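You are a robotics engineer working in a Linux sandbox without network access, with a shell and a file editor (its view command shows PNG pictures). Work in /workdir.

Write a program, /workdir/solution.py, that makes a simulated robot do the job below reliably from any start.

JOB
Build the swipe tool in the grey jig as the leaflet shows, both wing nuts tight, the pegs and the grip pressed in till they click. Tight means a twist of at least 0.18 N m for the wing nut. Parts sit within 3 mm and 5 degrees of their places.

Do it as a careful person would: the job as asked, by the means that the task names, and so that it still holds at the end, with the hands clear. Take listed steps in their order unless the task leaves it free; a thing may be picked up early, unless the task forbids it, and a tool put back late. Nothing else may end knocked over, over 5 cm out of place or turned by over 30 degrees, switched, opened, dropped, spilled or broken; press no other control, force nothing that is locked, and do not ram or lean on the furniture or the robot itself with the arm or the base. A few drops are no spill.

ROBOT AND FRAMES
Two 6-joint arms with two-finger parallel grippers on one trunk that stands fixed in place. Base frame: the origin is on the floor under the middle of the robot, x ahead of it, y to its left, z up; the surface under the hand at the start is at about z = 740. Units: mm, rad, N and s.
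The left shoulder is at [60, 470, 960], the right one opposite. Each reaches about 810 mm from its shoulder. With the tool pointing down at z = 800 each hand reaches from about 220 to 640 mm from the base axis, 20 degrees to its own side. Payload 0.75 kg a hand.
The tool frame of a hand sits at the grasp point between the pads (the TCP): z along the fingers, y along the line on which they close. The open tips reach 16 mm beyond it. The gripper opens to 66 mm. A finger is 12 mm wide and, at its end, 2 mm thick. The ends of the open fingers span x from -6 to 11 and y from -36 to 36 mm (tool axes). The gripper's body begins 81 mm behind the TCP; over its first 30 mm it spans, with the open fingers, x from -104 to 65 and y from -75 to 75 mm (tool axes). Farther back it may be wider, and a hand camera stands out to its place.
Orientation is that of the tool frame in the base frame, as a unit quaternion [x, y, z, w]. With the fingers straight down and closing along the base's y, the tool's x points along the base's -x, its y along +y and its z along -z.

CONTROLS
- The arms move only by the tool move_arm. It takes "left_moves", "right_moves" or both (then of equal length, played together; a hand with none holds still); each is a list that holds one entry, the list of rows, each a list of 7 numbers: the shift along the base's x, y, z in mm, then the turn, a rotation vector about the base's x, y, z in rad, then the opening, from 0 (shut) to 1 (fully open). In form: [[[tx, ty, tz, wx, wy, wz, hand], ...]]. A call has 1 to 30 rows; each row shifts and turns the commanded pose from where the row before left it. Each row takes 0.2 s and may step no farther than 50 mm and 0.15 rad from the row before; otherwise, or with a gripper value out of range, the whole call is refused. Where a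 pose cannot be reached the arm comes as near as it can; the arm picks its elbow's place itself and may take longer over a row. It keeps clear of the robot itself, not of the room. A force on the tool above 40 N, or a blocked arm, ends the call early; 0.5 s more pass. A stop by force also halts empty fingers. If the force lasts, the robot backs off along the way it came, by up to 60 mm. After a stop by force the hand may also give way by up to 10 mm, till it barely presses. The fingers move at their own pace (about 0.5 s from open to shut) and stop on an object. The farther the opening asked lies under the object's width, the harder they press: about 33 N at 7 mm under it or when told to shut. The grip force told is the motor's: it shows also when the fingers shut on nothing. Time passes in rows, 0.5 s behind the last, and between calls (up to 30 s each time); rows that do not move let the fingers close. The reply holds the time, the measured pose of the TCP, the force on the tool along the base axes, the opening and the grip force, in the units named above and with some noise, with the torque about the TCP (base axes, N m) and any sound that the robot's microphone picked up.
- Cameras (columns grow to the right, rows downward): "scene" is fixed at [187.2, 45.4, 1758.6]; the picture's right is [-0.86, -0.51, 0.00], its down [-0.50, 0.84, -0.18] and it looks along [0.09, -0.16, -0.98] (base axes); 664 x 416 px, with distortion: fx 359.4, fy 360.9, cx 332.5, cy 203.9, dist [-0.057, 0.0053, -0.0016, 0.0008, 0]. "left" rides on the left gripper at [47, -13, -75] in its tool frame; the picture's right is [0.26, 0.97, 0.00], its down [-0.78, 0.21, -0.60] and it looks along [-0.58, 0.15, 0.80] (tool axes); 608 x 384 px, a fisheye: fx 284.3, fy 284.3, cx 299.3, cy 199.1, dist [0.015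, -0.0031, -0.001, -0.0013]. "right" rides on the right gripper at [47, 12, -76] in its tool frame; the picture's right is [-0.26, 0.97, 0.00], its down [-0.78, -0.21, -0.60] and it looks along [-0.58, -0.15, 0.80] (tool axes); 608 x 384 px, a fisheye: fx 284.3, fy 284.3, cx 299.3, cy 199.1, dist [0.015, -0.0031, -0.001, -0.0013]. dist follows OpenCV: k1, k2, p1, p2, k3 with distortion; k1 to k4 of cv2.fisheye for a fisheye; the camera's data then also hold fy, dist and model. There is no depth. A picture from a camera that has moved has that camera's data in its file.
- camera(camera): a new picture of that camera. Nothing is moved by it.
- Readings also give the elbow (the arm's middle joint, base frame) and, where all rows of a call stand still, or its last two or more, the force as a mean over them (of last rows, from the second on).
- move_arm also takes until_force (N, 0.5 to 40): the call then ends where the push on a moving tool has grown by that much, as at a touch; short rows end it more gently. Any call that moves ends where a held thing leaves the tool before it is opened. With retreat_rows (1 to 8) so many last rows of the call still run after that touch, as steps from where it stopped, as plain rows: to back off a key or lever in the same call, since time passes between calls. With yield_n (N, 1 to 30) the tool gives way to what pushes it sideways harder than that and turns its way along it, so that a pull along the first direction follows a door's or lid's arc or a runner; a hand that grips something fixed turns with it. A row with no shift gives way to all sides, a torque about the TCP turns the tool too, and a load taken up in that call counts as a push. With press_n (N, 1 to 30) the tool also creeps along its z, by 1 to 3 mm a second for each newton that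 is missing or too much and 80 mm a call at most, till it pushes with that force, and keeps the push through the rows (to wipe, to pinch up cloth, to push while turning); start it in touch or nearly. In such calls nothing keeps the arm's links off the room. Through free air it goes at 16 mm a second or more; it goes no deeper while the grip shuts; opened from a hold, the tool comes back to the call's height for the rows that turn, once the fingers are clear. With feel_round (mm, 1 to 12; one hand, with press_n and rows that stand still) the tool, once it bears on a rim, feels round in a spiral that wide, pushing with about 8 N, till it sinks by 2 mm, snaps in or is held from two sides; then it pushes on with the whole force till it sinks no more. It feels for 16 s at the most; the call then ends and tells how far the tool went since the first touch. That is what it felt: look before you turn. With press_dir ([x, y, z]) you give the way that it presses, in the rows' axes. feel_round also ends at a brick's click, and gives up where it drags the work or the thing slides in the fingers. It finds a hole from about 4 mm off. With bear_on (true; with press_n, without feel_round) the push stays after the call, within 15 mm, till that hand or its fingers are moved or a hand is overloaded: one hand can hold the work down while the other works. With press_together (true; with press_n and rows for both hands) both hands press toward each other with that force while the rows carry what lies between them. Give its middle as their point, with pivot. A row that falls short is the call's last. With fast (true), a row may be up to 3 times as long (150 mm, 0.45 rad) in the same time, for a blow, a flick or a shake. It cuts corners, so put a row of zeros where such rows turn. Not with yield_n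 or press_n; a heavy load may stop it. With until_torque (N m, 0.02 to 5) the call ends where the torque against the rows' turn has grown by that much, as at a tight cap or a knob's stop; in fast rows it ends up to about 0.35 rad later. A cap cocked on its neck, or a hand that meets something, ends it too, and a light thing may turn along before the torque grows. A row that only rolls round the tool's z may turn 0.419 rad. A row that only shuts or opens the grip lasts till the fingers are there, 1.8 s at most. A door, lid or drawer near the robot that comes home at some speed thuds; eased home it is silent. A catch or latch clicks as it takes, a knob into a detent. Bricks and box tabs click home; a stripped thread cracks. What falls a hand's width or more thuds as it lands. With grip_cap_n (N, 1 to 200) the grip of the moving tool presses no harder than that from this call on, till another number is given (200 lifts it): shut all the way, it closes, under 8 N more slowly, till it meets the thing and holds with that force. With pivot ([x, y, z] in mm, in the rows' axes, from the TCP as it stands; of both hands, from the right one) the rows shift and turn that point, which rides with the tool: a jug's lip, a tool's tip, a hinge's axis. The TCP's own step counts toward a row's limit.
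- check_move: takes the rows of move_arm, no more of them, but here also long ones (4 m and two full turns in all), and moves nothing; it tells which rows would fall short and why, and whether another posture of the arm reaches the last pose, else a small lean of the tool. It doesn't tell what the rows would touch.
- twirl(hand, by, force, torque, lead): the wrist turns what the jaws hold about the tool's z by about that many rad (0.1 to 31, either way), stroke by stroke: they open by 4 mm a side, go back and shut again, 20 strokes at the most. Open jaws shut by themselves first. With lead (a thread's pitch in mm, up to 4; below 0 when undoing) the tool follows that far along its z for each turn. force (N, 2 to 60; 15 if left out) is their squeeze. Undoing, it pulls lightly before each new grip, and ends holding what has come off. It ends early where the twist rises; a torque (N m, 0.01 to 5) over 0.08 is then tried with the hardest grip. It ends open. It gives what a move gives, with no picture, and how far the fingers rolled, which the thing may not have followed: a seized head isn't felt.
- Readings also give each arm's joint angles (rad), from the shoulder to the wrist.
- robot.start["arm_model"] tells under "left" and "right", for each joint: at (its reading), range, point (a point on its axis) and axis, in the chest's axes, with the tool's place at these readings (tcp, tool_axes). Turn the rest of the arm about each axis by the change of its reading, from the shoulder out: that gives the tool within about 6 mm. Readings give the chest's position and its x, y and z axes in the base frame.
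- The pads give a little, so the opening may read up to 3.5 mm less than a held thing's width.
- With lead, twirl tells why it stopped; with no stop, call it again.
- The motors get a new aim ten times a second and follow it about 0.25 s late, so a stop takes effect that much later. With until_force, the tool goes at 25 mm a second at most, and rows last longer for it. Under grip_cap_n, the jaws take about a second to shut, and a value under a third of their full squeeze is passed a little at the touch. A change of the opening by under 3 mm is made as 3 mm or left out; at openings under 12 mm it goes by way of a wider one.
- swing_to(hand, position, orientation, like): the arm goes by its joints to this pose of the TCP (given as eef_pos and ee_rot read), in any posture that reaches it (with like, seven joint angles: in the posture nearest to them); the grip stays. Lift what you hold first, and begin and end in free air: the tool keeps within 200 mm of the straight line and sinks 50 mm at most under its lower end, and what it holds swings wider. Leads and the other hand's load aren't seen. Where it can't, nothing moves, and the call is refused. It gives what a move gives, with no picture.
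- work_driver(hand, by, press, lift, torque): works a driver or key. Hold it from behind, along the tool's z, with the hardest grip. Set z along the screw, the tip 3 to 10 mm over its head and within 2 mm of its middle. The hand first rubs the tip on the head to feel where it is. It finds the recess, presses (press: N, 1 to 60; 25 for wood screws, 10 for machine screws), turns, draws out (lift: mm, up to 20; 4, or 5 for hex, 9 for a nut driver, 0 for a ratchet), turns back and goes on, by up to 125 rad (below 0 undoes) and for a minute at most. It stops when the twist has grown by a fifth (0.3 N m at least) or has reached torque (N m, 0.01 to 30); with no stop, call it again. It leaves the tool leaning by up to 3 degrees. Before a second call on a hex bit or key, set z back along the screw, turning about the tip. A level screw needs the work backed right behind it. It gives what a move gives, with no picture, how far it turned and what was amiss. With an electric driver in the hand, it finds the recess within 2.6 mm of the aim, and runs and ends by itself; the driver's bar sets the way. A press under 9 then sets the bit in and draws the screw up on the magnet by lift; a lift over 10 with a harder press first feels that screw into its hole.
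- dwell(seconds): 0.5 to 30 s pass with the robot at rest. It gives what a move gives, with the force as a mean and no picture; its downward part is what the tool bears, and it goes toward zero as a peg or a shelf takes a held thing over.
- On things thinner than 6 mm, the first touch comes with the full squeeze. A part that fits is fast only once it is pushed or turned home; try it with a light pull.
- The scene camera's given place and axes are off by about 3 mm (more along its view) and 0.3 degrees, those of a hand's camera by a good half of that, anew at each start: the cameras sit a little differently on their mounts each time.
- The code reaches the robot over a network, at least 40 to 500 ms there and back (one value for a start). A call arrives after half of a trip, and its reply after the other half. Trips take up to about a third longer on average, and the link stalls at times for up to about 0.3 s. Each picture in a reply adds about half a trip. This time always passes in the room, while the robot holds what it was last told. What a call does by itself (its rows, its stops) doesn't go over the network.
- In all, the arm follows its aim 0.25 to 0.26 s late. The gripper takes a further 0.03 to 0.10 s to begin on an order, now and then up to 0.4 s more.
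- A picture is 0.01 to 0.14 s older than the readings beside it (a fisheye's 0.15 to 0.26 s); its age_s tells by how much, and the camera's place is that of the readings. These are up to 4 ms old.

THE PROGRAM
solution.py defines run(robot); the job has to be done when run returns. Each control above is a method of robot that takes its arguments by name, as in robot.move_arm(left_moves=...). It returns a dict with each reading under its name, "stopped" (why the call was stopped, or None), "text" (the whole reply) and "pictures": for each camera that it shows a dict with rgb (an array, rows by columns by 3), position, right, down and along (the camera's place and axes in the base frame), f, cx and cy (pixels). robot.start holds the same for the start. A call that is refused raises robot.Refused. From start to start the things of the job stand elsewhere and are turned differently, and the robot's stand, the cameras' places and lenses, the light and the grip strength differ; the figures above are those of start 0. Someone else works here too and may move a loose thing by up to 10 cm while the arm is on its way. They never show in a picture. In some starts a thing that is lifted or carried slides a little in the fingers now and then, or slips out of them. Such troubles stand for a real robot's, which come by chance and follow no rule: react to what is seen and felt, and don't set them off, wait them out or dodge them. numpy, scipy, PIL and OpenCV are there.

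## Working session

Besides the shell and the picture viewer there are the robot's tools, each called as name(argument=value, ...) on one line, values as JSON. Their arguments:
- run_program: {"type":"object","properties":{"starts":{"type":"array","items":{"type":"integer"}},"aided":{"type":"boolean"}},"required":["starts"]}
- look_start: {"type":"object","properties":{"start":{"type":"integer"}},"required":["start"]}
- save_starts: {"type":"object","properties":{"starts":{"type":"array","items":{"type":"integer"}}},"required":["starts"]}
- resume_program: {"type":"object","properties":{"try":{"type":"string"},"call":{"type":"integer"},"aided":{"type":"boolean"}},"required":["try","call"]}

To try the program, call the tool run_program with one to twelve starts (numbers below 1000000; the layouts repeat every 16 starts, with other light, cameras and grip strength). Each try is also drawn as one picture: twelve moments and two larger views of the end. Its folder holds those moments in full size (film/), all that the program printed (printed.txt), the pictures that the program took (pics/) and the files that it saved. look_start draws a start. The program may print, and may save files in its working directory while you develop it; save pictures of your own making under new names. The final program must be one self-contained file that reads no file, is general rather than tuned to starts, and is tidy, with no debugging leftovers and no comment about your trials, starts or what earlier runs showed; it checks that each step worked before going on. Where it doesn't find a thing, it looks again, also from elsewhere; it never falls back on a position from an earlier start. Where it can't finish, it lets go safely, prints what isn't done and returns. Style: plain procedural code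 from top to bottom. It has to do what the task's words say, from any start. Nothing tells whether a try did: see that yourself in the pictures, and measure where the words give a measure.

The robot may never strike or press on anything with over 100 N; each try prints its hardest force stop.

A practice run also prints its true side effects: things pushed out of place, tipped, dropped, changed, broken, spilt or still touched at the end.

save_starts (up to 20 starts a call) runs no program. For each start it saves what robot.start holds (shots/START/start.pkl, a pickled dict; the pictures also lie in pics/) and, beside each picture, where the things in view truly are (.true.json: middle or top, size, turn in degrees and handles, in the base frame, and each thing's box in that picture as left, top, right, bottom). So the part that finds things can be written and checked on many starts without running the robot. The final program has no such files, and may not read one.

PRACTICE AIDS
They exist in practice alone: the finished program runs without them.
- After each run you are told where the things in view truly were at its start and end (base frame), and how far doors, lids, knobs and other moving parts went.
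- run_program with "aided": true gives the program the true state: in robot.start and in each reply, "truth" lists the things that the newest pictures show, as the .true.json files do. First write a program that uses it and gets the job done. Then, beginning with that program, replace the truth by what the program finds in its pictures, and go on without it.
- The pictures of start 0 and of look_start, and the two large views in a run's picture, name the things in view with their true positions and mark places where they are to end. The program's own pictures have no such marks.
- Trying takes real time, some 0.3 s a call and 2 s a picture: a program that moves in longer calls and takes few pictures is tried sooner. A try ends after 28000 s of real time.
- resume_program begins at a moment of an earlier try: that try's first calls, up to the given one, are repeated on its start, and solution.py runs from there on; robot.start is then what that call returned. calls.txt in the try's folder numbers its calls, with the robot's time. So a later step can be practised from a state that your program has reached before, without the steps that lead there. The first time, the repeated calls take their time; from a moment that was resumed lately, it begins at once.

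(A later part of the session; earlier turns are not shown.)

View /tmp/m.png

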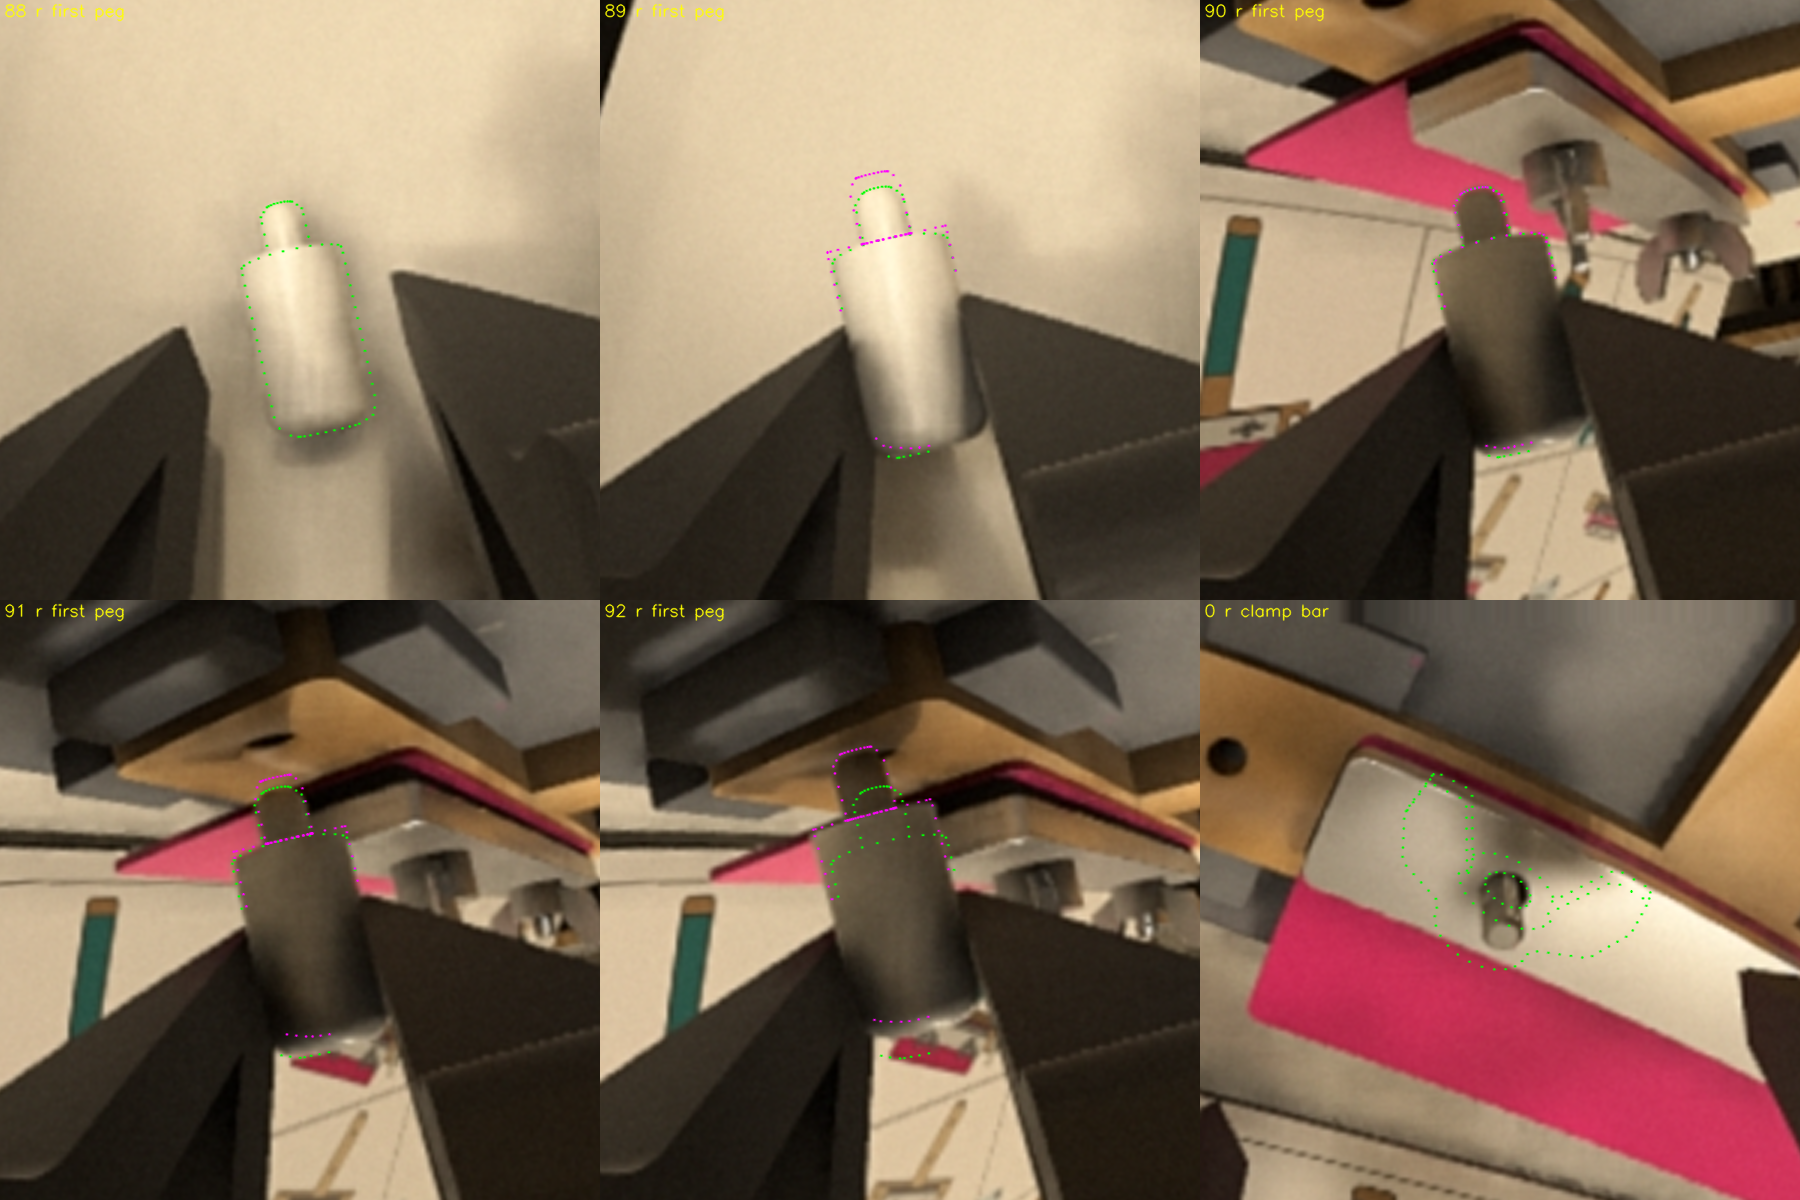

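View /workdir/runs/033_start41/film.png

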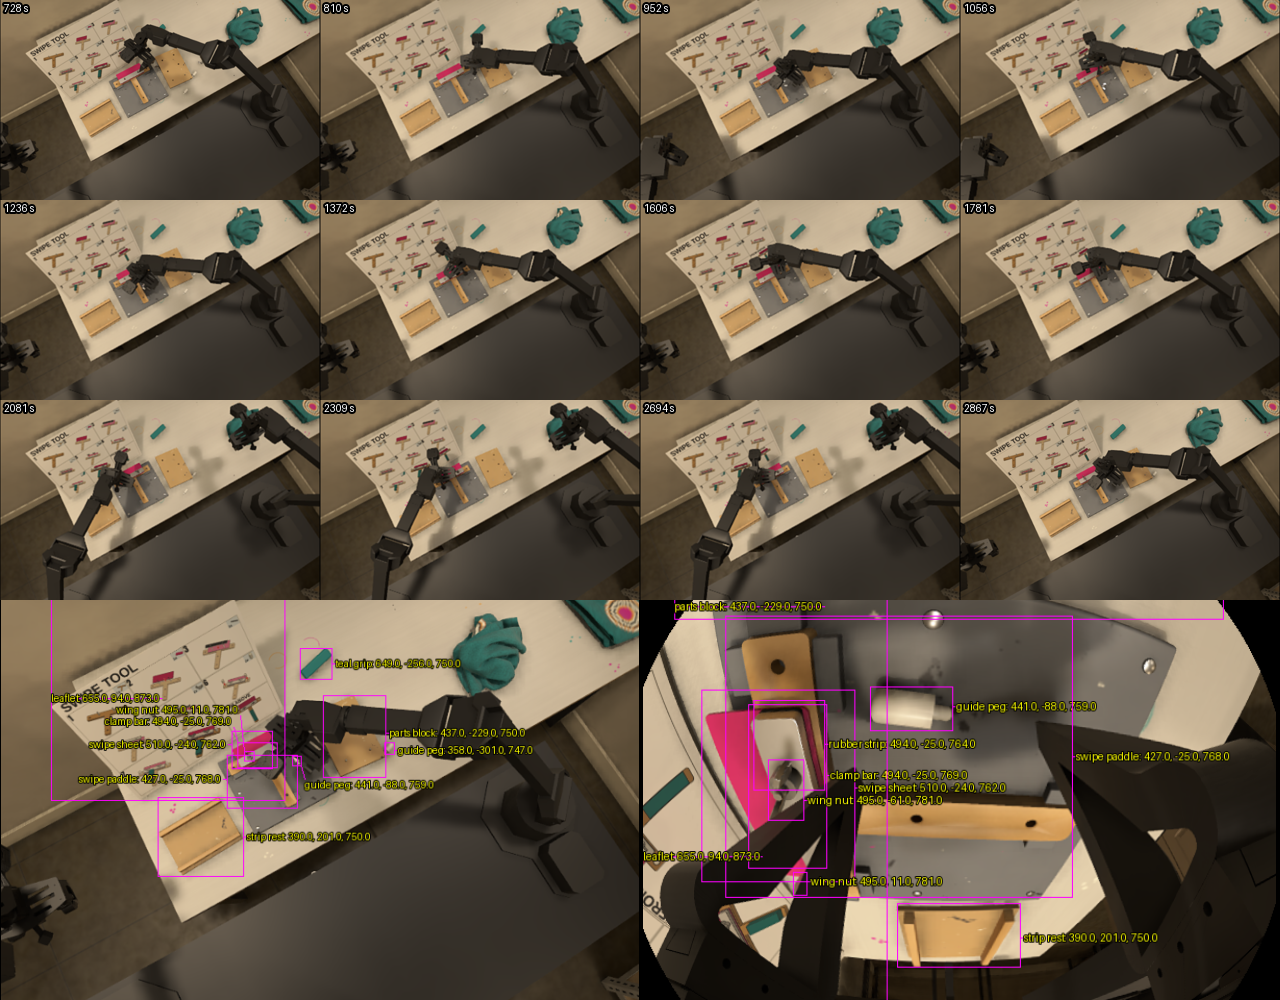

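```bash
cd /workdir/dev; wc -l src/*.py; cat src/00_head.py src/10_math.py src/20_arm.py
```

```text
   28 src/00_head.py
   79 src/10_math.py
  234 src/20_arm.py
  172 src/30_cam.py
   29 src/35_shapes.py
   58 src/36_parts.py
   29 src/37_hand.py
  114 src/40_calib.py
   80 src/42_search.py
   69 src/45_find.py
  103 src/50_move.py
   68 src/55_survey.py
   99 src/60_grasp.py
   32 src/61_seats.py
  108 src/62_stock.py
   62 src/64_locate.py
  106 src/65_plan.py
  107 src/70_carry.py
   55 src/75_insert.py
  110 src/80_nut.py
   81 src/90_main.py
 1823 total
"""Builds the swipe tool in its jig: sheet, rubber strip, clamp bar, wing nuts, pegs, grip.

The jig serves as a calibration target: every hand-camera picture of it refines the arms' joint
offsets, so that all poses here are true poses in the base frame (mm, rad). Parts are located by
fitting their edges to the pictures.
"""
from functools import lru_cache

import cv2
import numpy as np
from scipy.spatial import ConvexHull
from scipy.spatial.transform import Rotation

X, Y, Z = np.eye(3)
DOWN = np.diag([-1.0, 1.0, -1.0])
TABLE = 740.0


class Record:
    def __init__(self, **fields):
        vars(self).update(fields)


class Failed(Exception):
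    """A step did not work."""


world = Record(dice=np.random.default_rng(0))
# ---------------------------------------------------------------- poses

def rot(vector):
    return cv2.Rodrigues(np.asarray(vector, float))[0]


def turn(axis, degrees):
    return rot(np.asarray(axis, float) * np.radians(degrees))


def pose(rotation=np.eye(3), position=(0, 0, 0)):
    T = np.eye(4)
    T[:3, :3], T[:3, 3] = rotation, position
    return T


def shift(x, y, z):
    return pose(position=(x, y, z))


def raised(T, height):
    return shift(0, 0, height) @ T


def spin(axis, degrees):
    return pose(turn(axis, degrees))


def inv(T):
    return pose(T[:3, :3].T, -T[:3, :3].T @ T[:3, 3])


def apply(T, points):
    return np.asarray(points, float) @ T[:3, :3].T + T[:3, 3]


def unit(v):
    return v / (np.sqrt(np.einsum("...i,...i", v, v))[..., None] + 1e-12)


def gap(A, B):
    """Shift and rotation vector that lead from pose B to pose A."""
    return np.r_[A[:3, 3] - B[:3, 3], Rotation.from_matrix(A[:3, :3] @ B[:3, :3].T).as_rotvec()]


def small(twist):
    """Pose of a shift and rotation vector, or a stack of such."""
    T = np.zeros(twist.shape[:-1] + (4, 4))
    T[..., :3, :3] = Rotation.from_rotvec(twist[..., 3:].reshape(-1, 3)).as_matrix().reshape(T[..., :3, :3].shape)
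    T[..., :3, 3], T[..., 3, 3] = twist[..., :3], 1
    return T


def blend(A, B, share):
    d = gap(B, A) * share
    return pose(rot(d[3:]) @ A[:3, :3], A[:3, 3] + d[:3])


def adjoint(T):
    """Carries a twist from the frame T to the frame that T is given in."""
    R = T[:3, :3]
    return np.block([[R, np.cross(T[:3, 3], R.T).T], [np.zeros((3, 3)), R]])


def facing(heading, lean=0.0, roll=0.0):
    """Tool pointing down, its tip leaning towards the heading (camera side low), all in degrees."""
    return turn(Z, heading) @ turn(Y, -lean) @ turn(X, roll) @ DOWN


def bearing(v):
    return np.degrees(np.arctan2(v[1], v[0]))


def angle(a, b):
    return np.degrees(np.arccos(np.clip(unit(a) @ unit(b), -1, 1)))


def wrap(degrees, period=360):
    return (degrees + period / 2) % period - period / 2
# ---------------------------------------------------------------- arms

JOINT_AXES = (2, 1, 1, 2, 1, 2)
JOINT_LOW = np.array([-2.8, -1.3, 0.34, -2.85, 0.22, -2.9])
JOINT_HIGH = np.array([2.8, 1.4, 2.6, 2.85, 2.1, 2.9])
JOINT_NOISE = np.array([1.8, 1.8, 3, 6, 4, 7]) * 1e-3
BACK_OFF = np.array([8, 26, 20, 22, 18, 22]) * 1e-3
BIAS_LIMIT = np.array([8, 8, 10, 0.04, 0.04, 0.04])
JOINT_STIFFNESS = np.array([200, 280, 260, 90, 90, 10]) * 1e3
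FULL_OPEN = 66.0
FINGERTIP, PAD = np.array([3.5, 0, 15.7]), np.array([3.5, 0, 11.5])


def chain(arm, angles):
    """Nominal tool pose, and the twist of each joint, for the given joint angles."""
    R, point, twists = np.eye(3), arm.shoulder, np.zeros((6, 6))
    for i, length in enumerate((0, arm.upper, arm.fore, 0, 0, arm.hand)):
        a = R[:, JOINT_AXES[i]]
        twists[:, i] = (point[1] * a[2] - point[2] * a[1], point[2] * a[0] - point[0] * a[2],
                        point[0] * a[1] - point[1] * a[0], *a)
        R = rot(a * angles[i]) @ R
        point = point + length * R[:, 2]
    return pose(R, point), twists


def nominal_pose(arm, angles):
    return chain(arm, angles)[0]


def nominal_angles(arm, T):
    """Elbow-up joint angles for one nominal tool pose or a stack of them."""
    d = T[..., :3, 3] - arm.hand * T[..., :3, 2] - arm.shoulder
    a0, out = np.arctan2(d[..., 1], d[..., 0]), np.hypot(d[..., 0], d[..., 1])
    cosine = (out ** 2 + d[..., 2] ** 2 - arm.upper ** 2 - arm.fore ** 2) / (2 * arm.upper * arm.fore)
    a2 = np.arccos(np.clip(cosine, -1, 1))
    a1 = np.arctan2(out, d[..., 2]) - np.arctan2(arm.fore * np.sin(a2), arm.upper + arm.fore * np.cos(a2))
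    c0, s0, c, s = np.cos(a0), np.sin(a0), np.cos(a1 + a2), np.sin(a1 + a2)
    back = np.stack([c0 * c, s0 * c, -s, -s0, c0, 0 * c, c0 * s, s0 * s, c], -1)
    M = back.reshape(a0.shape + (3, 3)) @ T[..., :3, :3]
    return np.stack([a0, a1, a2, np.arctan2(M[..., 1, 2], M[..., 0, 2]),
                     np.arccos(np.clip(M[..., 2, 2], -1, 1)), np.arctan2(M[..., 2, 1], -M[..., 2, 0])], -1)


def footing(arm):
    """How the whole arm truly stands, against its nominal place."""
    return shift(*arm.shoulder) @ small(world.state[arm.states[18:]]) @ shift(*-arm.shoulder)


def tool_at(arm, angles):
    return footing(arm) @ nominal_pose(arm, angles)


def angles_for(arm, T):
    return nominal_angles(arm, inv(footing(arm)) @ T)


def slack(arm, angles):
    """Distance of true joint angles from the nearest limit; negative where a pose is out of reach."""
    angles = angles - world.state[arm.states[:6]]
    return np.minimum((angles - JOINT_LOW) * (1, 2, 0.45, 1, 1, 1), (JOINT_HIGH - angles) * (1, 2, 1, 1, 1, 1)).min(-1)


def reach(arm, tools):
    return slack(arm, angles_for(arm, tools))


def read_pose(name, reply):
    return pose(Rotation.from_quat(reply[name + "_ee_rot"]).as_matrix(), reply[name + "_eef_pos"])


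def make_arm(name, index, start):
    model = start["arm_model"][name]
    chest = pose(np.array(start["chest axes"]).T, start["chest position"])
    shoulder, elbow, wrist, tcp = apply(chest, model["point"] + [model["tcp"]])[[1, 3, 5, 7]]
    arm = Record(name=name, shoulder=shoulder, upper=np.linalg.norm(elbow - shoulder),
                 fore=np.linalg.norm(wrist - elbow), hand=np.linalg.norm(tcp - wrist),
                 side=np.sign(shoulder[1]), states=24 * index + np.arange(24), held=None, parked=False,
                 oriented=False)
    reading = pose(Rotation.from_matrix(chest[:3, :3] @ np.transpose(model["tool_axes"])).as_matrix(), tcp)
    arm.mount = inv(reading) @ camera_pose(start["pictures"][name])
    arm.reading = arm.aim = arm.last_look = nominal_angles(arm, reading)
    arm.width = arm.opening = FULL_OPEN
    arm.way, arm.bias, arm.landings = np.zeros(6), np.zeros(6), 0
    arm.droop = np.array([0, -0.018, 0, 0, 0, 0])
    arm.play = np.array([2.7, 11, 8.3, 2.5, 4.5, 2]) * 1e-3
    arm.doubt = np.tile(np.diag([0.005, 0.0012]) ** 2, (6, 1, 1))
    arm.command = nominal_pose(arm, arm.reading + arm.droop)
    return arm


def offsets(arm, reading):
    """True minus read joint angles; the local part fades away from where it was last seen."""
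    state = world.state[arm.states]
    return state[:6] + state[12:18] * np.exp(-np.linalg.norm(reading - arm.last_look) / LOCAL_RANGE)


def true_angles(arm):
    return arm.reading + offsets(arm, arm.reading)


def tool(arm):
    return tool_at(arm, true_angles(arm))


def note(reply):
    for arm in world.arms:
        arm.reading = nominal_angles(arm, read_pose(arm.name, reply))
        arm.width = reply[arm.name + "_width"]
    world.reply = reply


def restart(arm, lead):
    """The robot has given up its commanded pose; goes on from where the arm is."""
    arm.aim, arm.way = arm.reading, np.zeros(6)
    arm.command = nominal_pose(arm, arm.reading + lead)
    arm.doubt[:, 0, 0] += 0.01 ** 2


def send(arm, commands, **options):
    """Plays commanded poses, one to a row, at the arm's present opening; returns the replies' text."""
    rows = []
    for T in commands:
        step = gap(T, arm.command)
        parts = int(np.ceil(max(np.linalg.norm(step[:3]) / 48, np.linalg.norm(step[3:]) / 0.14, 1)))
        step = np.r_[(step[:3] / parts).round(1), (step[3:] / parts).round(4)]
        rows += [[*map(float, step), float(np.clip(arm.opening / FULL_OPEN, 0, 1))]] * parts
        arm.command = pose(rot(parts * step[3:]) @ arm.command[:3, :3], arm.command[:3, 3] + parts * step[:3])
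    heard = ""
    for first in range(0, len(rows), 30):
        reply = world.robot.move_arm(**{arm.name + "_moves": [rows[first:first + 30]]}, **options)
        note(reply)
        heard += reply["text"]
        trace(arm, rows[first:first + 30], reply)  # DBG
        if reply["stopped"]:
            restart(arm, 0)
            raise Failed(reply["stopped"].split(";")[0])
    return heard


def learn_play(arm, before):
    """Each joint trails its command by droop + way * play; both are tracked from the readings."""
    lag, travel = arm.aim + arm.droop + arm.way * arm.play - arm.reading, arm.reading - before
    arm.doubt += np.linalg.norm(travel) * np.diag([0.003, 0.0003]) ** 2
    for j in np.flatnonzero((travel * arm.way > 0.015) & (abs(arm.aim - arm.reading) < 0.04)):
        h = np.array([1, arm.way[j]])
        miss = lag[j] - h @ (arm.droop[j], arm.play[j])
        gain = arm.doubt[j] @ h / (h @ arm.doubt[j] @ h + JOINT_NOISE[j] ** 2)
        arm.droop[j] += gain[0] * miss
        arm.play[j] = np.clip(arm.play[j] + gain[1] * miss, 0.001, 0.03)
        arm.doubt[j] -= np.outer(gain, h @ arm.doubt[j])


def drive(arm, path, learn=True):
    """Follows true joint angles, leading each joint by its play in the way that it turns."""
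    before, commands = arm.reading, []
    arm.aim, arm.way = arm.reading, np.zeros(6)
    for angles in path:
        step = angles - offsets(arm, angles - world.state[arm.states[:6]]) - arm.aim
        step[abs(step) < 3e-4] = 0
        arm.aim, arm.way = arm.aim + step, np.where(step == 0, arm.way, np.sign(step))
        commands.append(nominal_pose(arm, arm.aim + arm.droop + arm.way * arm.play))
    send(arm, commands + commands[-1:])
    if np.linalg.norm(gap(nominal_pose(arm, arm.aim), nominal_pose(arm, arm.reading)) * (1, 1, 1, 100, 100, 100)) > 35:
        restart(arm, arm.droop)
    elif learn and arm.reading[2] > 0.55:
        learn_play(arm, before)


def line(arm, A, B, step=25.0):
    """Joint angles along the straight way between two tool poses."""
    d = gap(B, A)
    rows = int(np.ceil(max(np.linalg.norm(d[:3]), 250 * np.linalg.norm(d[3:]), 1e-3) / step))
    return angles_for(arm, np.array([blend(A, B, (k + 1) / rows) for k in range(rows)]))


def sweep(a, b):
    """Joint angles along the straight way between two postures."""
    rows = int(np.ceil(max((abs(b - a) * [600, 600, 500, 250, 300, 250]).max(), 1) / 28))
    return a + np.outer(np.arange(1, rows + 1) / rows, b - a)


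def jacobian(arm, point):
    """Shift of a point and turn of the tool per joint angle."""
    twists = adjoint(footing(arm)) @ chain(arm, true_angles(arm))[1]
    return np.vstack([twists[:3] + np.cross(twists[3:].T, point).T, twists[3:]])


def aimed_off(arm, T, point=PAD):
    """Joint angles to ask for, so that the tool's point gets to where it is at T."""
    return angles_for(arm, pose(rot(arm.bias[3:]) @ T[:3, :3], apply(T, point) + arm.bias[:3]) @ shift(*-point))


def land(arm, T, point=PAD, tolerance=0.5, tries=8):
    """Comes down to T along one short way, so that the joints' play repeats and can be aimed off."""
    back = angles_for(arm, raised(T, 14)) - angles_for(arm, T)
    back = np.where(back < 0, -1, 1) * np.maximum(abs(back), BACK_OFF)
    for attempt in range(tries):
        drive(arm, aimed_off(arm, T, point) + np.outer((1, 1, 0.58, 0.32, 0.16, 0.06, 0), back), learn=False)
        miss = gap(T @ shift(*point), tool(arm) @ shift(*point))
        arm.bias = np.clip(arm.bias + miss / (1.15 + 0.55 * min(arm.landings, 5)), -BIAS_LIMIT, BIAS_LIMIT)
        arm.landings += 1
        error = np.linalg.norm(miss * (1, 1, 0.2, 15, 15, 25))
        if error < tolerance * (1 + 0.06 * attempt):
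            break
    if np.linalg.norm(miss[:3]) > 10:
        restart(arm, arm.droop)
        raise Failed(f"the {arm.name} arm falls short")
    return error


def sink(arm, depth, step=6.0, up=Z):
    """Lowers the command straight down from a landing."""
    rows = int(abs(depth) / step) + 1
    send(arm, [shift(*-up * depth * min(k / rows, 1)) @ arm.command for k in range(1, rows + 2)])


def feel_down(arm, depth):
    """Sinks by millimetres, so far or until something bears the tool; tells whether the way was free."""
    levels = [apply(tool(arm), PAD)[2]]
    while levels[0] - levels[-1] < depth:
        sink(arm, 1)
        levels.append(apply(tool(arm), PAD)[2])
        if len(levels) > 4 and levels[-4] - levels[-1] < 1:
            print('     felt', vec(-np.diff(levels)))  # DBG
            return False
    return True


def set_fingers(arm, opening, force=200, rows=3):
    opening = min(opening, FULL_OPEN)
    if opening != arm.opening:
        arm.opening = opening
        send(arm, [arm.command] * rows, grip_cap_n=force)
    return arm.width
```

```bash
cd /workdir/dev; cat src/30_cam.py src/35_shapes.py src/36_parts.py src/37_hand.py
```

```text
# ---------------------------------------------------------------- cameras and edge fitting

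def camera_pose(picture):
    U, _, V = np.linalg.svd(np.c_[picture["right"], picture["down"], picture["along"]])
    return pose(U @ V, picture["position"])


def fisheye(view, x, y, z):
    """Column and row of points given in the camera's frame."""
    fx, fy, cx, cy, k1, k2, k3, k4 = view.lens
    r = np.sqrt(x * x + y * y) + 1e-9
    t = np.arctan2(r, z)
    s = np.minimum(t * t, 2.2)
    scale = t * (1 + s * (k1 + s * (k2 + s * (k3 + s * k4)))) / r
    return cx + fx * scale * x, cy + fy * scale * y


def project(view, points):
    return np.stack(fisheye(view, points[..., 0], points[..., 1], points[..., 2]), -1)


def pixels(view, points):
    return project(view, apply(inv(view.pose), points))


def in_frame(view, uv, border=4):
    (rows, columns, _), (f, _, cx, cy), u, v = view.rgb.shape, view.lens[:4], uv[..., 0], uv[..., 1]
    inside = (u > border) & (v > border) & (u < columns - 1 - border) & (v < rows - 1 - border)
    return inside & ((u - cx) ** 2 + (v - cy) ** 2 < (1.02 * f) ** 2)


def sample(image, uv):
    uv = uv.astype(np.float32)
    return np.float32(cv2.remap(image, uv[..., 0], uv[..., 1], cv2.INTER_CUBIC, borderMode=cv2.BORDER_REPLICATE))


def edge(a, b, out, faces=(Z, Z), sharp=True, step=3.0, radius=0.0, key=(0, 0, 0)):
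    """Samples of a straight edge: place, tangent, outward side, both face normals, sharpness, rounding,
    and the colour in which the inner side outshines the outer (zero if unknown)."""
    a, b = np.array(a, float), np.array(b, float)
    count = max(1, round(np.linalg.norm(b - a) / step))
    points = a + np.outer((np.arange(count) + 0.5) / count, b - a)
    return np.c_[points, np.tile(np.r_[unit(b - a), out, faces[0], faces[1], sharp, radius, key], (count, 1))]


def circle(centre, radius, count=24):
    a = (np.arange(count) + 0.5) * 2 * np.pi / count
    return np.add(centre, radius * np.c_[np.cos(a), np.sin(a), 0 * a])


def hole(centre, radius, key=(0, 0, 0), face=Z):
    rim = circle(centre, radius * 1.02, 16)
    return np.vstack([edge(a, b, unit(centre - (a + b) / 2), (face, face), key=key)
                      for a, b in zip(rim, np.roll(rim, 1, 0))])


def box(x, y, z):
    return np.array([(a, b, c) for a in x for b in y for c in z], float)


def post(x, y, radius, low, high):
    return np.vstack([circle((x, y, low), radius), circle((x, y, high), radius)])


def hull_edges(points, step=1.5, crease=180, radius=0.0, key=(0, 0, 0)):
    """Edge samples of a convex solid; those bent by more than crease degrees show from the front too."""
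    hull, found = ConvexHull(points), []
    for i, corners in enumerate(hull.simplices):
        for k, j in enumerate(hull.neighbors[i]):
            faces = hull.equations[i, :3], hull.equations[j, :3]
            bend = angle(*faces)
            if i < j and bend > 1:
                a, b = points[np.delete(corners, k)]
                found.append(edge(a, b, unit(faces[0] + faces[1]), faces, bend > crease, step, radius, key))
    return np.vstack(found)


def make_shape(solids, edges=None):
    """A rigid shape made of convex solids."""
    planes = [np.unique(ConvexHull(points).equations.round(5), axis=0) for points in solids]
    boxes = [((points.max(0) + points.min(0)) / 2, np.ptp(points, axis=0) / 2) for points in solids]
    return Record(solids=solids, planes=planes, boxes=boxes, edges=edges)


def hidden(points, eye, shape, T, margin):
    """Which points the shape at pose T, grown by the margin, hides from the eye."""
    back = inv(T)
    points, eye = apply(back, points), apply(back, eye)
    result = np.zeros(len(points), bool)
    for planes in shape.planes:
        height = planes[:, :3] @ points.T + planes[:, 3:] - margin
        rate = planes[:, :3] @ (eye - points).T
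        crossing = -height / np.where(rate == 0, 1e-9, rate)
        result |= (crossing * (rate < 0)).max(0, initial=0) < np.where(rate < 0, 1, crossing).min(0, initial=1)
    return result


def outlining(E, eyes):
    """Which edge samples show as edges from an eye, or several, given in the shape's frame."""
    first, second = [eyes @ faces.T > (E[:, :3] * faces).sum(1) for faces in (E[:, 9:12], E[:, 12:15])]
    return (first != second) | (first & (E[:, 15] > 0))


def visible_edges(view, shape, T):
    eye = view.pose[:3, 3]
    E = shape.edges[outlining(shape.edges, apply(inv(T), eye))]
    points = apply(T, E[:, :3])
    shown = in_frame(view, pixels(view, points)) & ~hidden(points, eye, shape, T, -0.05)
    for other, place, margin in view.covers:
        if other is not shape:
            shown[shown] = ~hidden(points[shown], eye, other, place, margin)
    return E[shown]


def edge_geometry(view, T, E):
    """Pixel, outward image normal and derivative by the shape's own twist for each edge sample."""
    relative = inv(view.pose) @ T
    points = apply(relative, E[:, :3])
    uv = project(view, points)
    D = np.stack([(project(view, points + 0.01 * axis) - uv) / 0.01 for axis in relative[:3, :3].T], -1)
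    tangent = unit(np.einsum("nij,nj->ni", D, E[:, 3:6]))
    normal = np.c_[-tangent[:, 1], tangent[:, 0]]
    slope = np.einsum("ni,nij->nj", normal, D)
    side = np.where((slope * E[:, 6:9]).sum(1) < 0, -1, 1)[:, None]
    uv = uv + normal * side * E[:, 16:17] * np.linalg.norm(slope, axis=1, keepdims=True)
    return uv, normal * side, np.c_[slope, np.cross(E[:, :3], slope)] * side


def find_edges(view, key, uv, normal, spread):
    """Offset and strength of the likeliest image edge along each normal."""
    steps = np.arange(-np.ceil(3 * spread) - 2, np.ceil(3 * spread) + 2.1, 0.5)
    along = normal[:, None, ::-1] * (-0.8, 0.8)
    probe = uv[:, None] + steps[:, None] * normal[:, None]
    colours = sum(sample(view.rgb, probe + k * along) for k in (-1, 0, 1)) / 3
    light = colours ** 2 / (2 * colours.mean((1, 2), keepdims=True) + 20)
    fall, steps = light[:, :-2] - light[:, 2:], steps[1:-1]
    fall = np.where(key.any(1)[:, None], np.einsum("nsc,nc->ns", fall, key), np.sqrt((fall ** 2).mean(2)))
    peaks = np.zeros_like(fall)
    peaks[:, 1:-1] = fall[:, 1:-1] * ((fall[:, 1:-1] >= fall[:, :-2]) & (fall[:, 1:-1] > fall[:, 2:]))
    merit = np.sqrt(peaks.clip(0)) * np.exp(-0.5 * (steps / (1.7 * spread)) ** 2)
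    best, each = merit.argmax(1).clip(1, len(steps) - 2), np.arange(len(uv))
    a, b, c = fall[each, best - 1], fall[each, best], fall[each, best + 1]
    offset = steps[best] + 0.5 * np.clip(0.5 * (a - c) / np.minimum(a - 2 * b + c, -1e-6), -1, 1)
    return offset, np.where(merit.max(1) > 0, b, 0)


def fit(views, shape, guess, covariance, faint=10.0):
    """Fits the shape's edges to the views, held to the guess by its covariance (own-frame twist)."""
    T, stiffness, spread = guess, np.linalg.inv(covariance), None
    result = Record(pose=guess, information=np.zeros((6, 6)), count=0, share=0.0)
    for _ in range(10):
        seen = [(view, visible_edges(view, shape, T)) for view in views]
        seen = [(view, *edge_geometry(view, T, E), E[:, 17:]) for view, E in seen if len(E) > 3]
        if not seen:
            break
        J = np.vstack([item[3] for item in seen])
        if spread is None:
            spread = np.clip(np.sqrt(((J @ covariance) * J).sum(1).mean()), 1.0, 9.0)
        offset, strength = np.hstack([find_edges(view, key, uv, n, spread) for view, uv, n, _, key in seen])
        drift, step = gap(inv(guess) @ T, np.eye(4)), np.zeros(6)
        for _ in range(5):
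            miss = offset - J @ step
            weight = np.clip(strength / faint, 0, 1) ** 2 / (1 + (miss / (0.8 * spread)) ** 2) ** 2
            weighted = J.T * weight / (1.2 * spread) ** 2
            step = np.linalg.solve(weighted @ J + stiffness, weighted @ offset - stiffness @ drift)
        T = T @ small(step)
        good = (abs(offset - J @ step) < 0.9) & (strength > 0.4 * faint)
        result = Record(pose=T, information=weighted @ J, count=good.sum(), share=good.mean())
        if spread <= 0.6:
            break
        spread = max(0.6, 0.68 * spread)
    return result
# ---------------------------------------------------------------- shapes

STUD, PEG_HOLE, GRIP_HOLES = 36.0, 82.0, (-58.0, -122.0)
STUD_TOP, PLATE_TOP, JIG_FOOT = 24.5, -9.0, -21.0


def paddle_shape():
    edges = [edge((15, -91, 0), (15, 91, 0), X), edge((-150, -8, 0), (-150, 8, 0), -X)]
    for s in (-1, 1):
        edges += [edge((-15, 16 * s, 0), (-15, 91 * s, 0), -X), edge((-11, 95 * s, 0), (11, 95 * s, 0), s * Y),
                  edge((-143, 14 * s, 0), (-17, 14 * s, 0), s * Y), hole((0, PEG_HOLE * s, -0.85), 3.35)]
    edges += [hole((x, 0, -0.85), 3.35) for x in GRIP_HOLES]
    solids = [box((-15, 15), (-95, 95), (-8, -1)), box((-150, -15), (-14, 14), (-8, -1))]
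    edges = np.vstack(edges)
    edges[:, 17] = 1
    return make_shape(solids + [post(0, STUD * s, 3.5, 0, STUD_TOP) for s in (-1, 1)], edges)


def jig_shape():
    solids = [box((-168.25, 33.25), (-110.3, 110.3), (JIG_FOOT, -10.9))]
    edges = hull_edges(solids[0], 5, radius=1.75, key=(-0.4, -0.4, -0.2))
    for s in (-1, 1):
        solids += [box((-27, -15), (60 * s, 90 * s), (-8, 0)), box((-14, 14), (95 * s, 105 * s), (-8, 0)),
                   box((-145, -125), (14 * s, 24 * s), (-8, 0))]
    return make_shape(solids, edges[edges[:, 2] > -11])


PADDLE, JIG = paddle_shape(), jig_shape()
PLATE = make_shape([box((-170, 35), (-112, 112), (JIG_FOOT, PLATE_TOP))])
def rounded(x, y, z, corner):
    """Points of a slab with rounded upright corners."""
    centres = box((x[0] + corner, x[1] - corner), (y[0] + corner, y[1] - corner), z)
    return np.vstack([circle(centre, corner * 1.01, 16) for centre in centres])


def strip_shape(x, thickness, key, crease=180):
    """Origin: on the underside, midway between the holes; the length runs along y."""
    edges = [hull_edges(rounded(x, (-65, 65), (0, thickness), 3), 2.5, crease, key=key)]
    edges += [hole((0, STUD * s, thickness), 3.45) for s in (-1, 1)]
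    return make_shape([box((x[0] + 0.9, x[1] - 0.9), (-64.1, 64.1), (0, thickness))], np.vstack(edges))


def nut_shape():
    """Origin: middle of the underside; the wings stand along y."""
    profile = ((5.5, 1.4), (13.6, 5.5), (16, 12.3), (15.1, 18), (10.1, 18), (5.5, 8.1))
    solids = [np.array([(x, y * s, z) for y, z in profile for x in (-1.4, 1.4)]) for s in (-1, 1)]
    solids.append(post(0, 0, 6.85, 0, 8.1))
    edges = [hull_edges(points, crease=70) for points in solids]
    edges += [hole((0, 0, 8.1), 3.2, (1, 0, 0)), hole((0, 0, 0), 3.2, (1, 0, 0), -Z)]
    return make_shape(solids, np.vstack(edges))


def peg_shape():
    """Origin: where the pin leaves the body; the pin points down."""
    solids = [np.vstack([post(0, 0, 7, 0, 21.5), circle((0, 0, 23.3), 6.25), circle((0, 0, 24.05), 4.4)]),
              np.vstack([post(0, 0, 2.9, -6.5, 0), circle((0, 0, -7.6), 1.9)])]
    return make_shape(solids, np.vstack([hull_edges(points, crease=70) for points in solids]))


def grip_shape():
    """Origin: middle of the underside; the length runs along x."""
    body = np.vstack([rounded((inset - 48, 48 - inset), (inset - 13, 13 - inset), (z, 14 - z), 4 - inset)
                      for z, inset in ((-0.1, 3), (1.1, 1.1), (3, 0))])
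    solids = [body, post(-32, 0, 2.7, -8, 0), post(32, 0, 2.7, -8, 0)]
    return make_shape(solids, np.vstack([hull_edges(points, 2, key=(-1.5, 0.75, 0.75)) for points in solids]))


SHEET = strip_shape((-12, 44), 2, (1, -1.2, 0.2))
RUBBER = strip_shape((-10, 10), 3, (-1, 0, 0))
BAR = strip_shape((-11, 11), 6, (0, 0, 0), 70)
NUT, PEG, GRIP = nut_shape(), peg_shape(), grip_shape()


def furniture_shape(solids, unseen=()):
    return make_shape([*solids, *unseen], np.vstack([hull_edges(points, 4, 60) for points in solids]))


def leaflet_shape():
    """Origin: middle of the board's foot; the room behind the board counts as filled."""
    edges = [edge((0, -210, 2), (0, 210, 2), -X, (-X, -X), step=4)]
    edges += [edge((0, y, 0), (0, y, 200), np.sign(y) * Y, (-X, -X), step=4) for y in (-210, 210)]
    return make_shape([box((0.5, 400), (-209.5, 209.5), (0, 335))], np.vstack(edges))


LEAFLET = leaflet_shape()
BLOCK = furniture_shape([box((-90, 90), (-62, 62), (0, 14))], [post(*p, 2.5, 14, 21) for p in box((-60, 60), (-33, 33), (0,))[:, :2]])
REST = furniture_shape([box((-60, 60), (-82, 82), (0, 4))] + [box((43 * s, 53 * s), (-82, 82), (4, 20)) for s in (-1, 1)])
FINGER_SECTIONS = np.array([(-58, -28, 30, 6, 29), (-43, -28, 30, 5, 29), (-35, -22, 22, 4.5, 26),
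                            (-20, -16, 18, 3.3, 20.5), (0, -7, 13, 1.8, 10), (15.7, -2, 9, 0.6, 2)])


def finger_section(z, across=2):
    """Points round one finger at the depth z; y counts outwards from the opening."""
    x0, x1, y0, y1 = [np.interp(z, FINGER_SECTIONS[:, 0], column) for column in FINGER_SECTIONS.T[1:]]
    return box(np.linspace(x0, x1, across), (y0, y1), (z,))


FINGER = make_shape([np.vstack([finger_section(z) for z in depths]) for depths in ((15.7, 0, -20, -35), (-35, -43, -58))])
FINGER_POINTS = np.vstack([finger_section(z, 3) for z in (15.7, 11.5, 7, 3, -2, -8, -14, -20, -28, -36, -45, -58)])
BODY_POINTS = np.vstack([box((-22, 22), np.linspace(-75, 75, 7), (-75, -110)), box((40, 63), (-26, 0, 26), (-72, -105)),
                         box((-104, -80, -55), (-27, 27), (-100, -140)), circle((0, 0, -150), 45, 8),
                         circle((0, 0, -200), 50, 8), circle((0, 0, -245), 40, 8)])


def finger_poses(T, width):
    return [T @ np.diag([1.0, s, 1, 1]) @ shift(0, width / 2, 0) for s in (1, -1)]


def finger_covers(view):
    return [(FINGER, T, 1.2) for T in finger_poses(view.tool, view.width)]


def covers(view):
    """Everything known that can hide something in a view."""
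    things = [(thing.shape, where(thing), 1) for thing in world.parts + world.furniture if thing.shape is not BACKDROP]
    return finger_covers(view) + [(PADDLE, paddle_pose(), 1), (JIG, jig_pose(), 0)] + things
```

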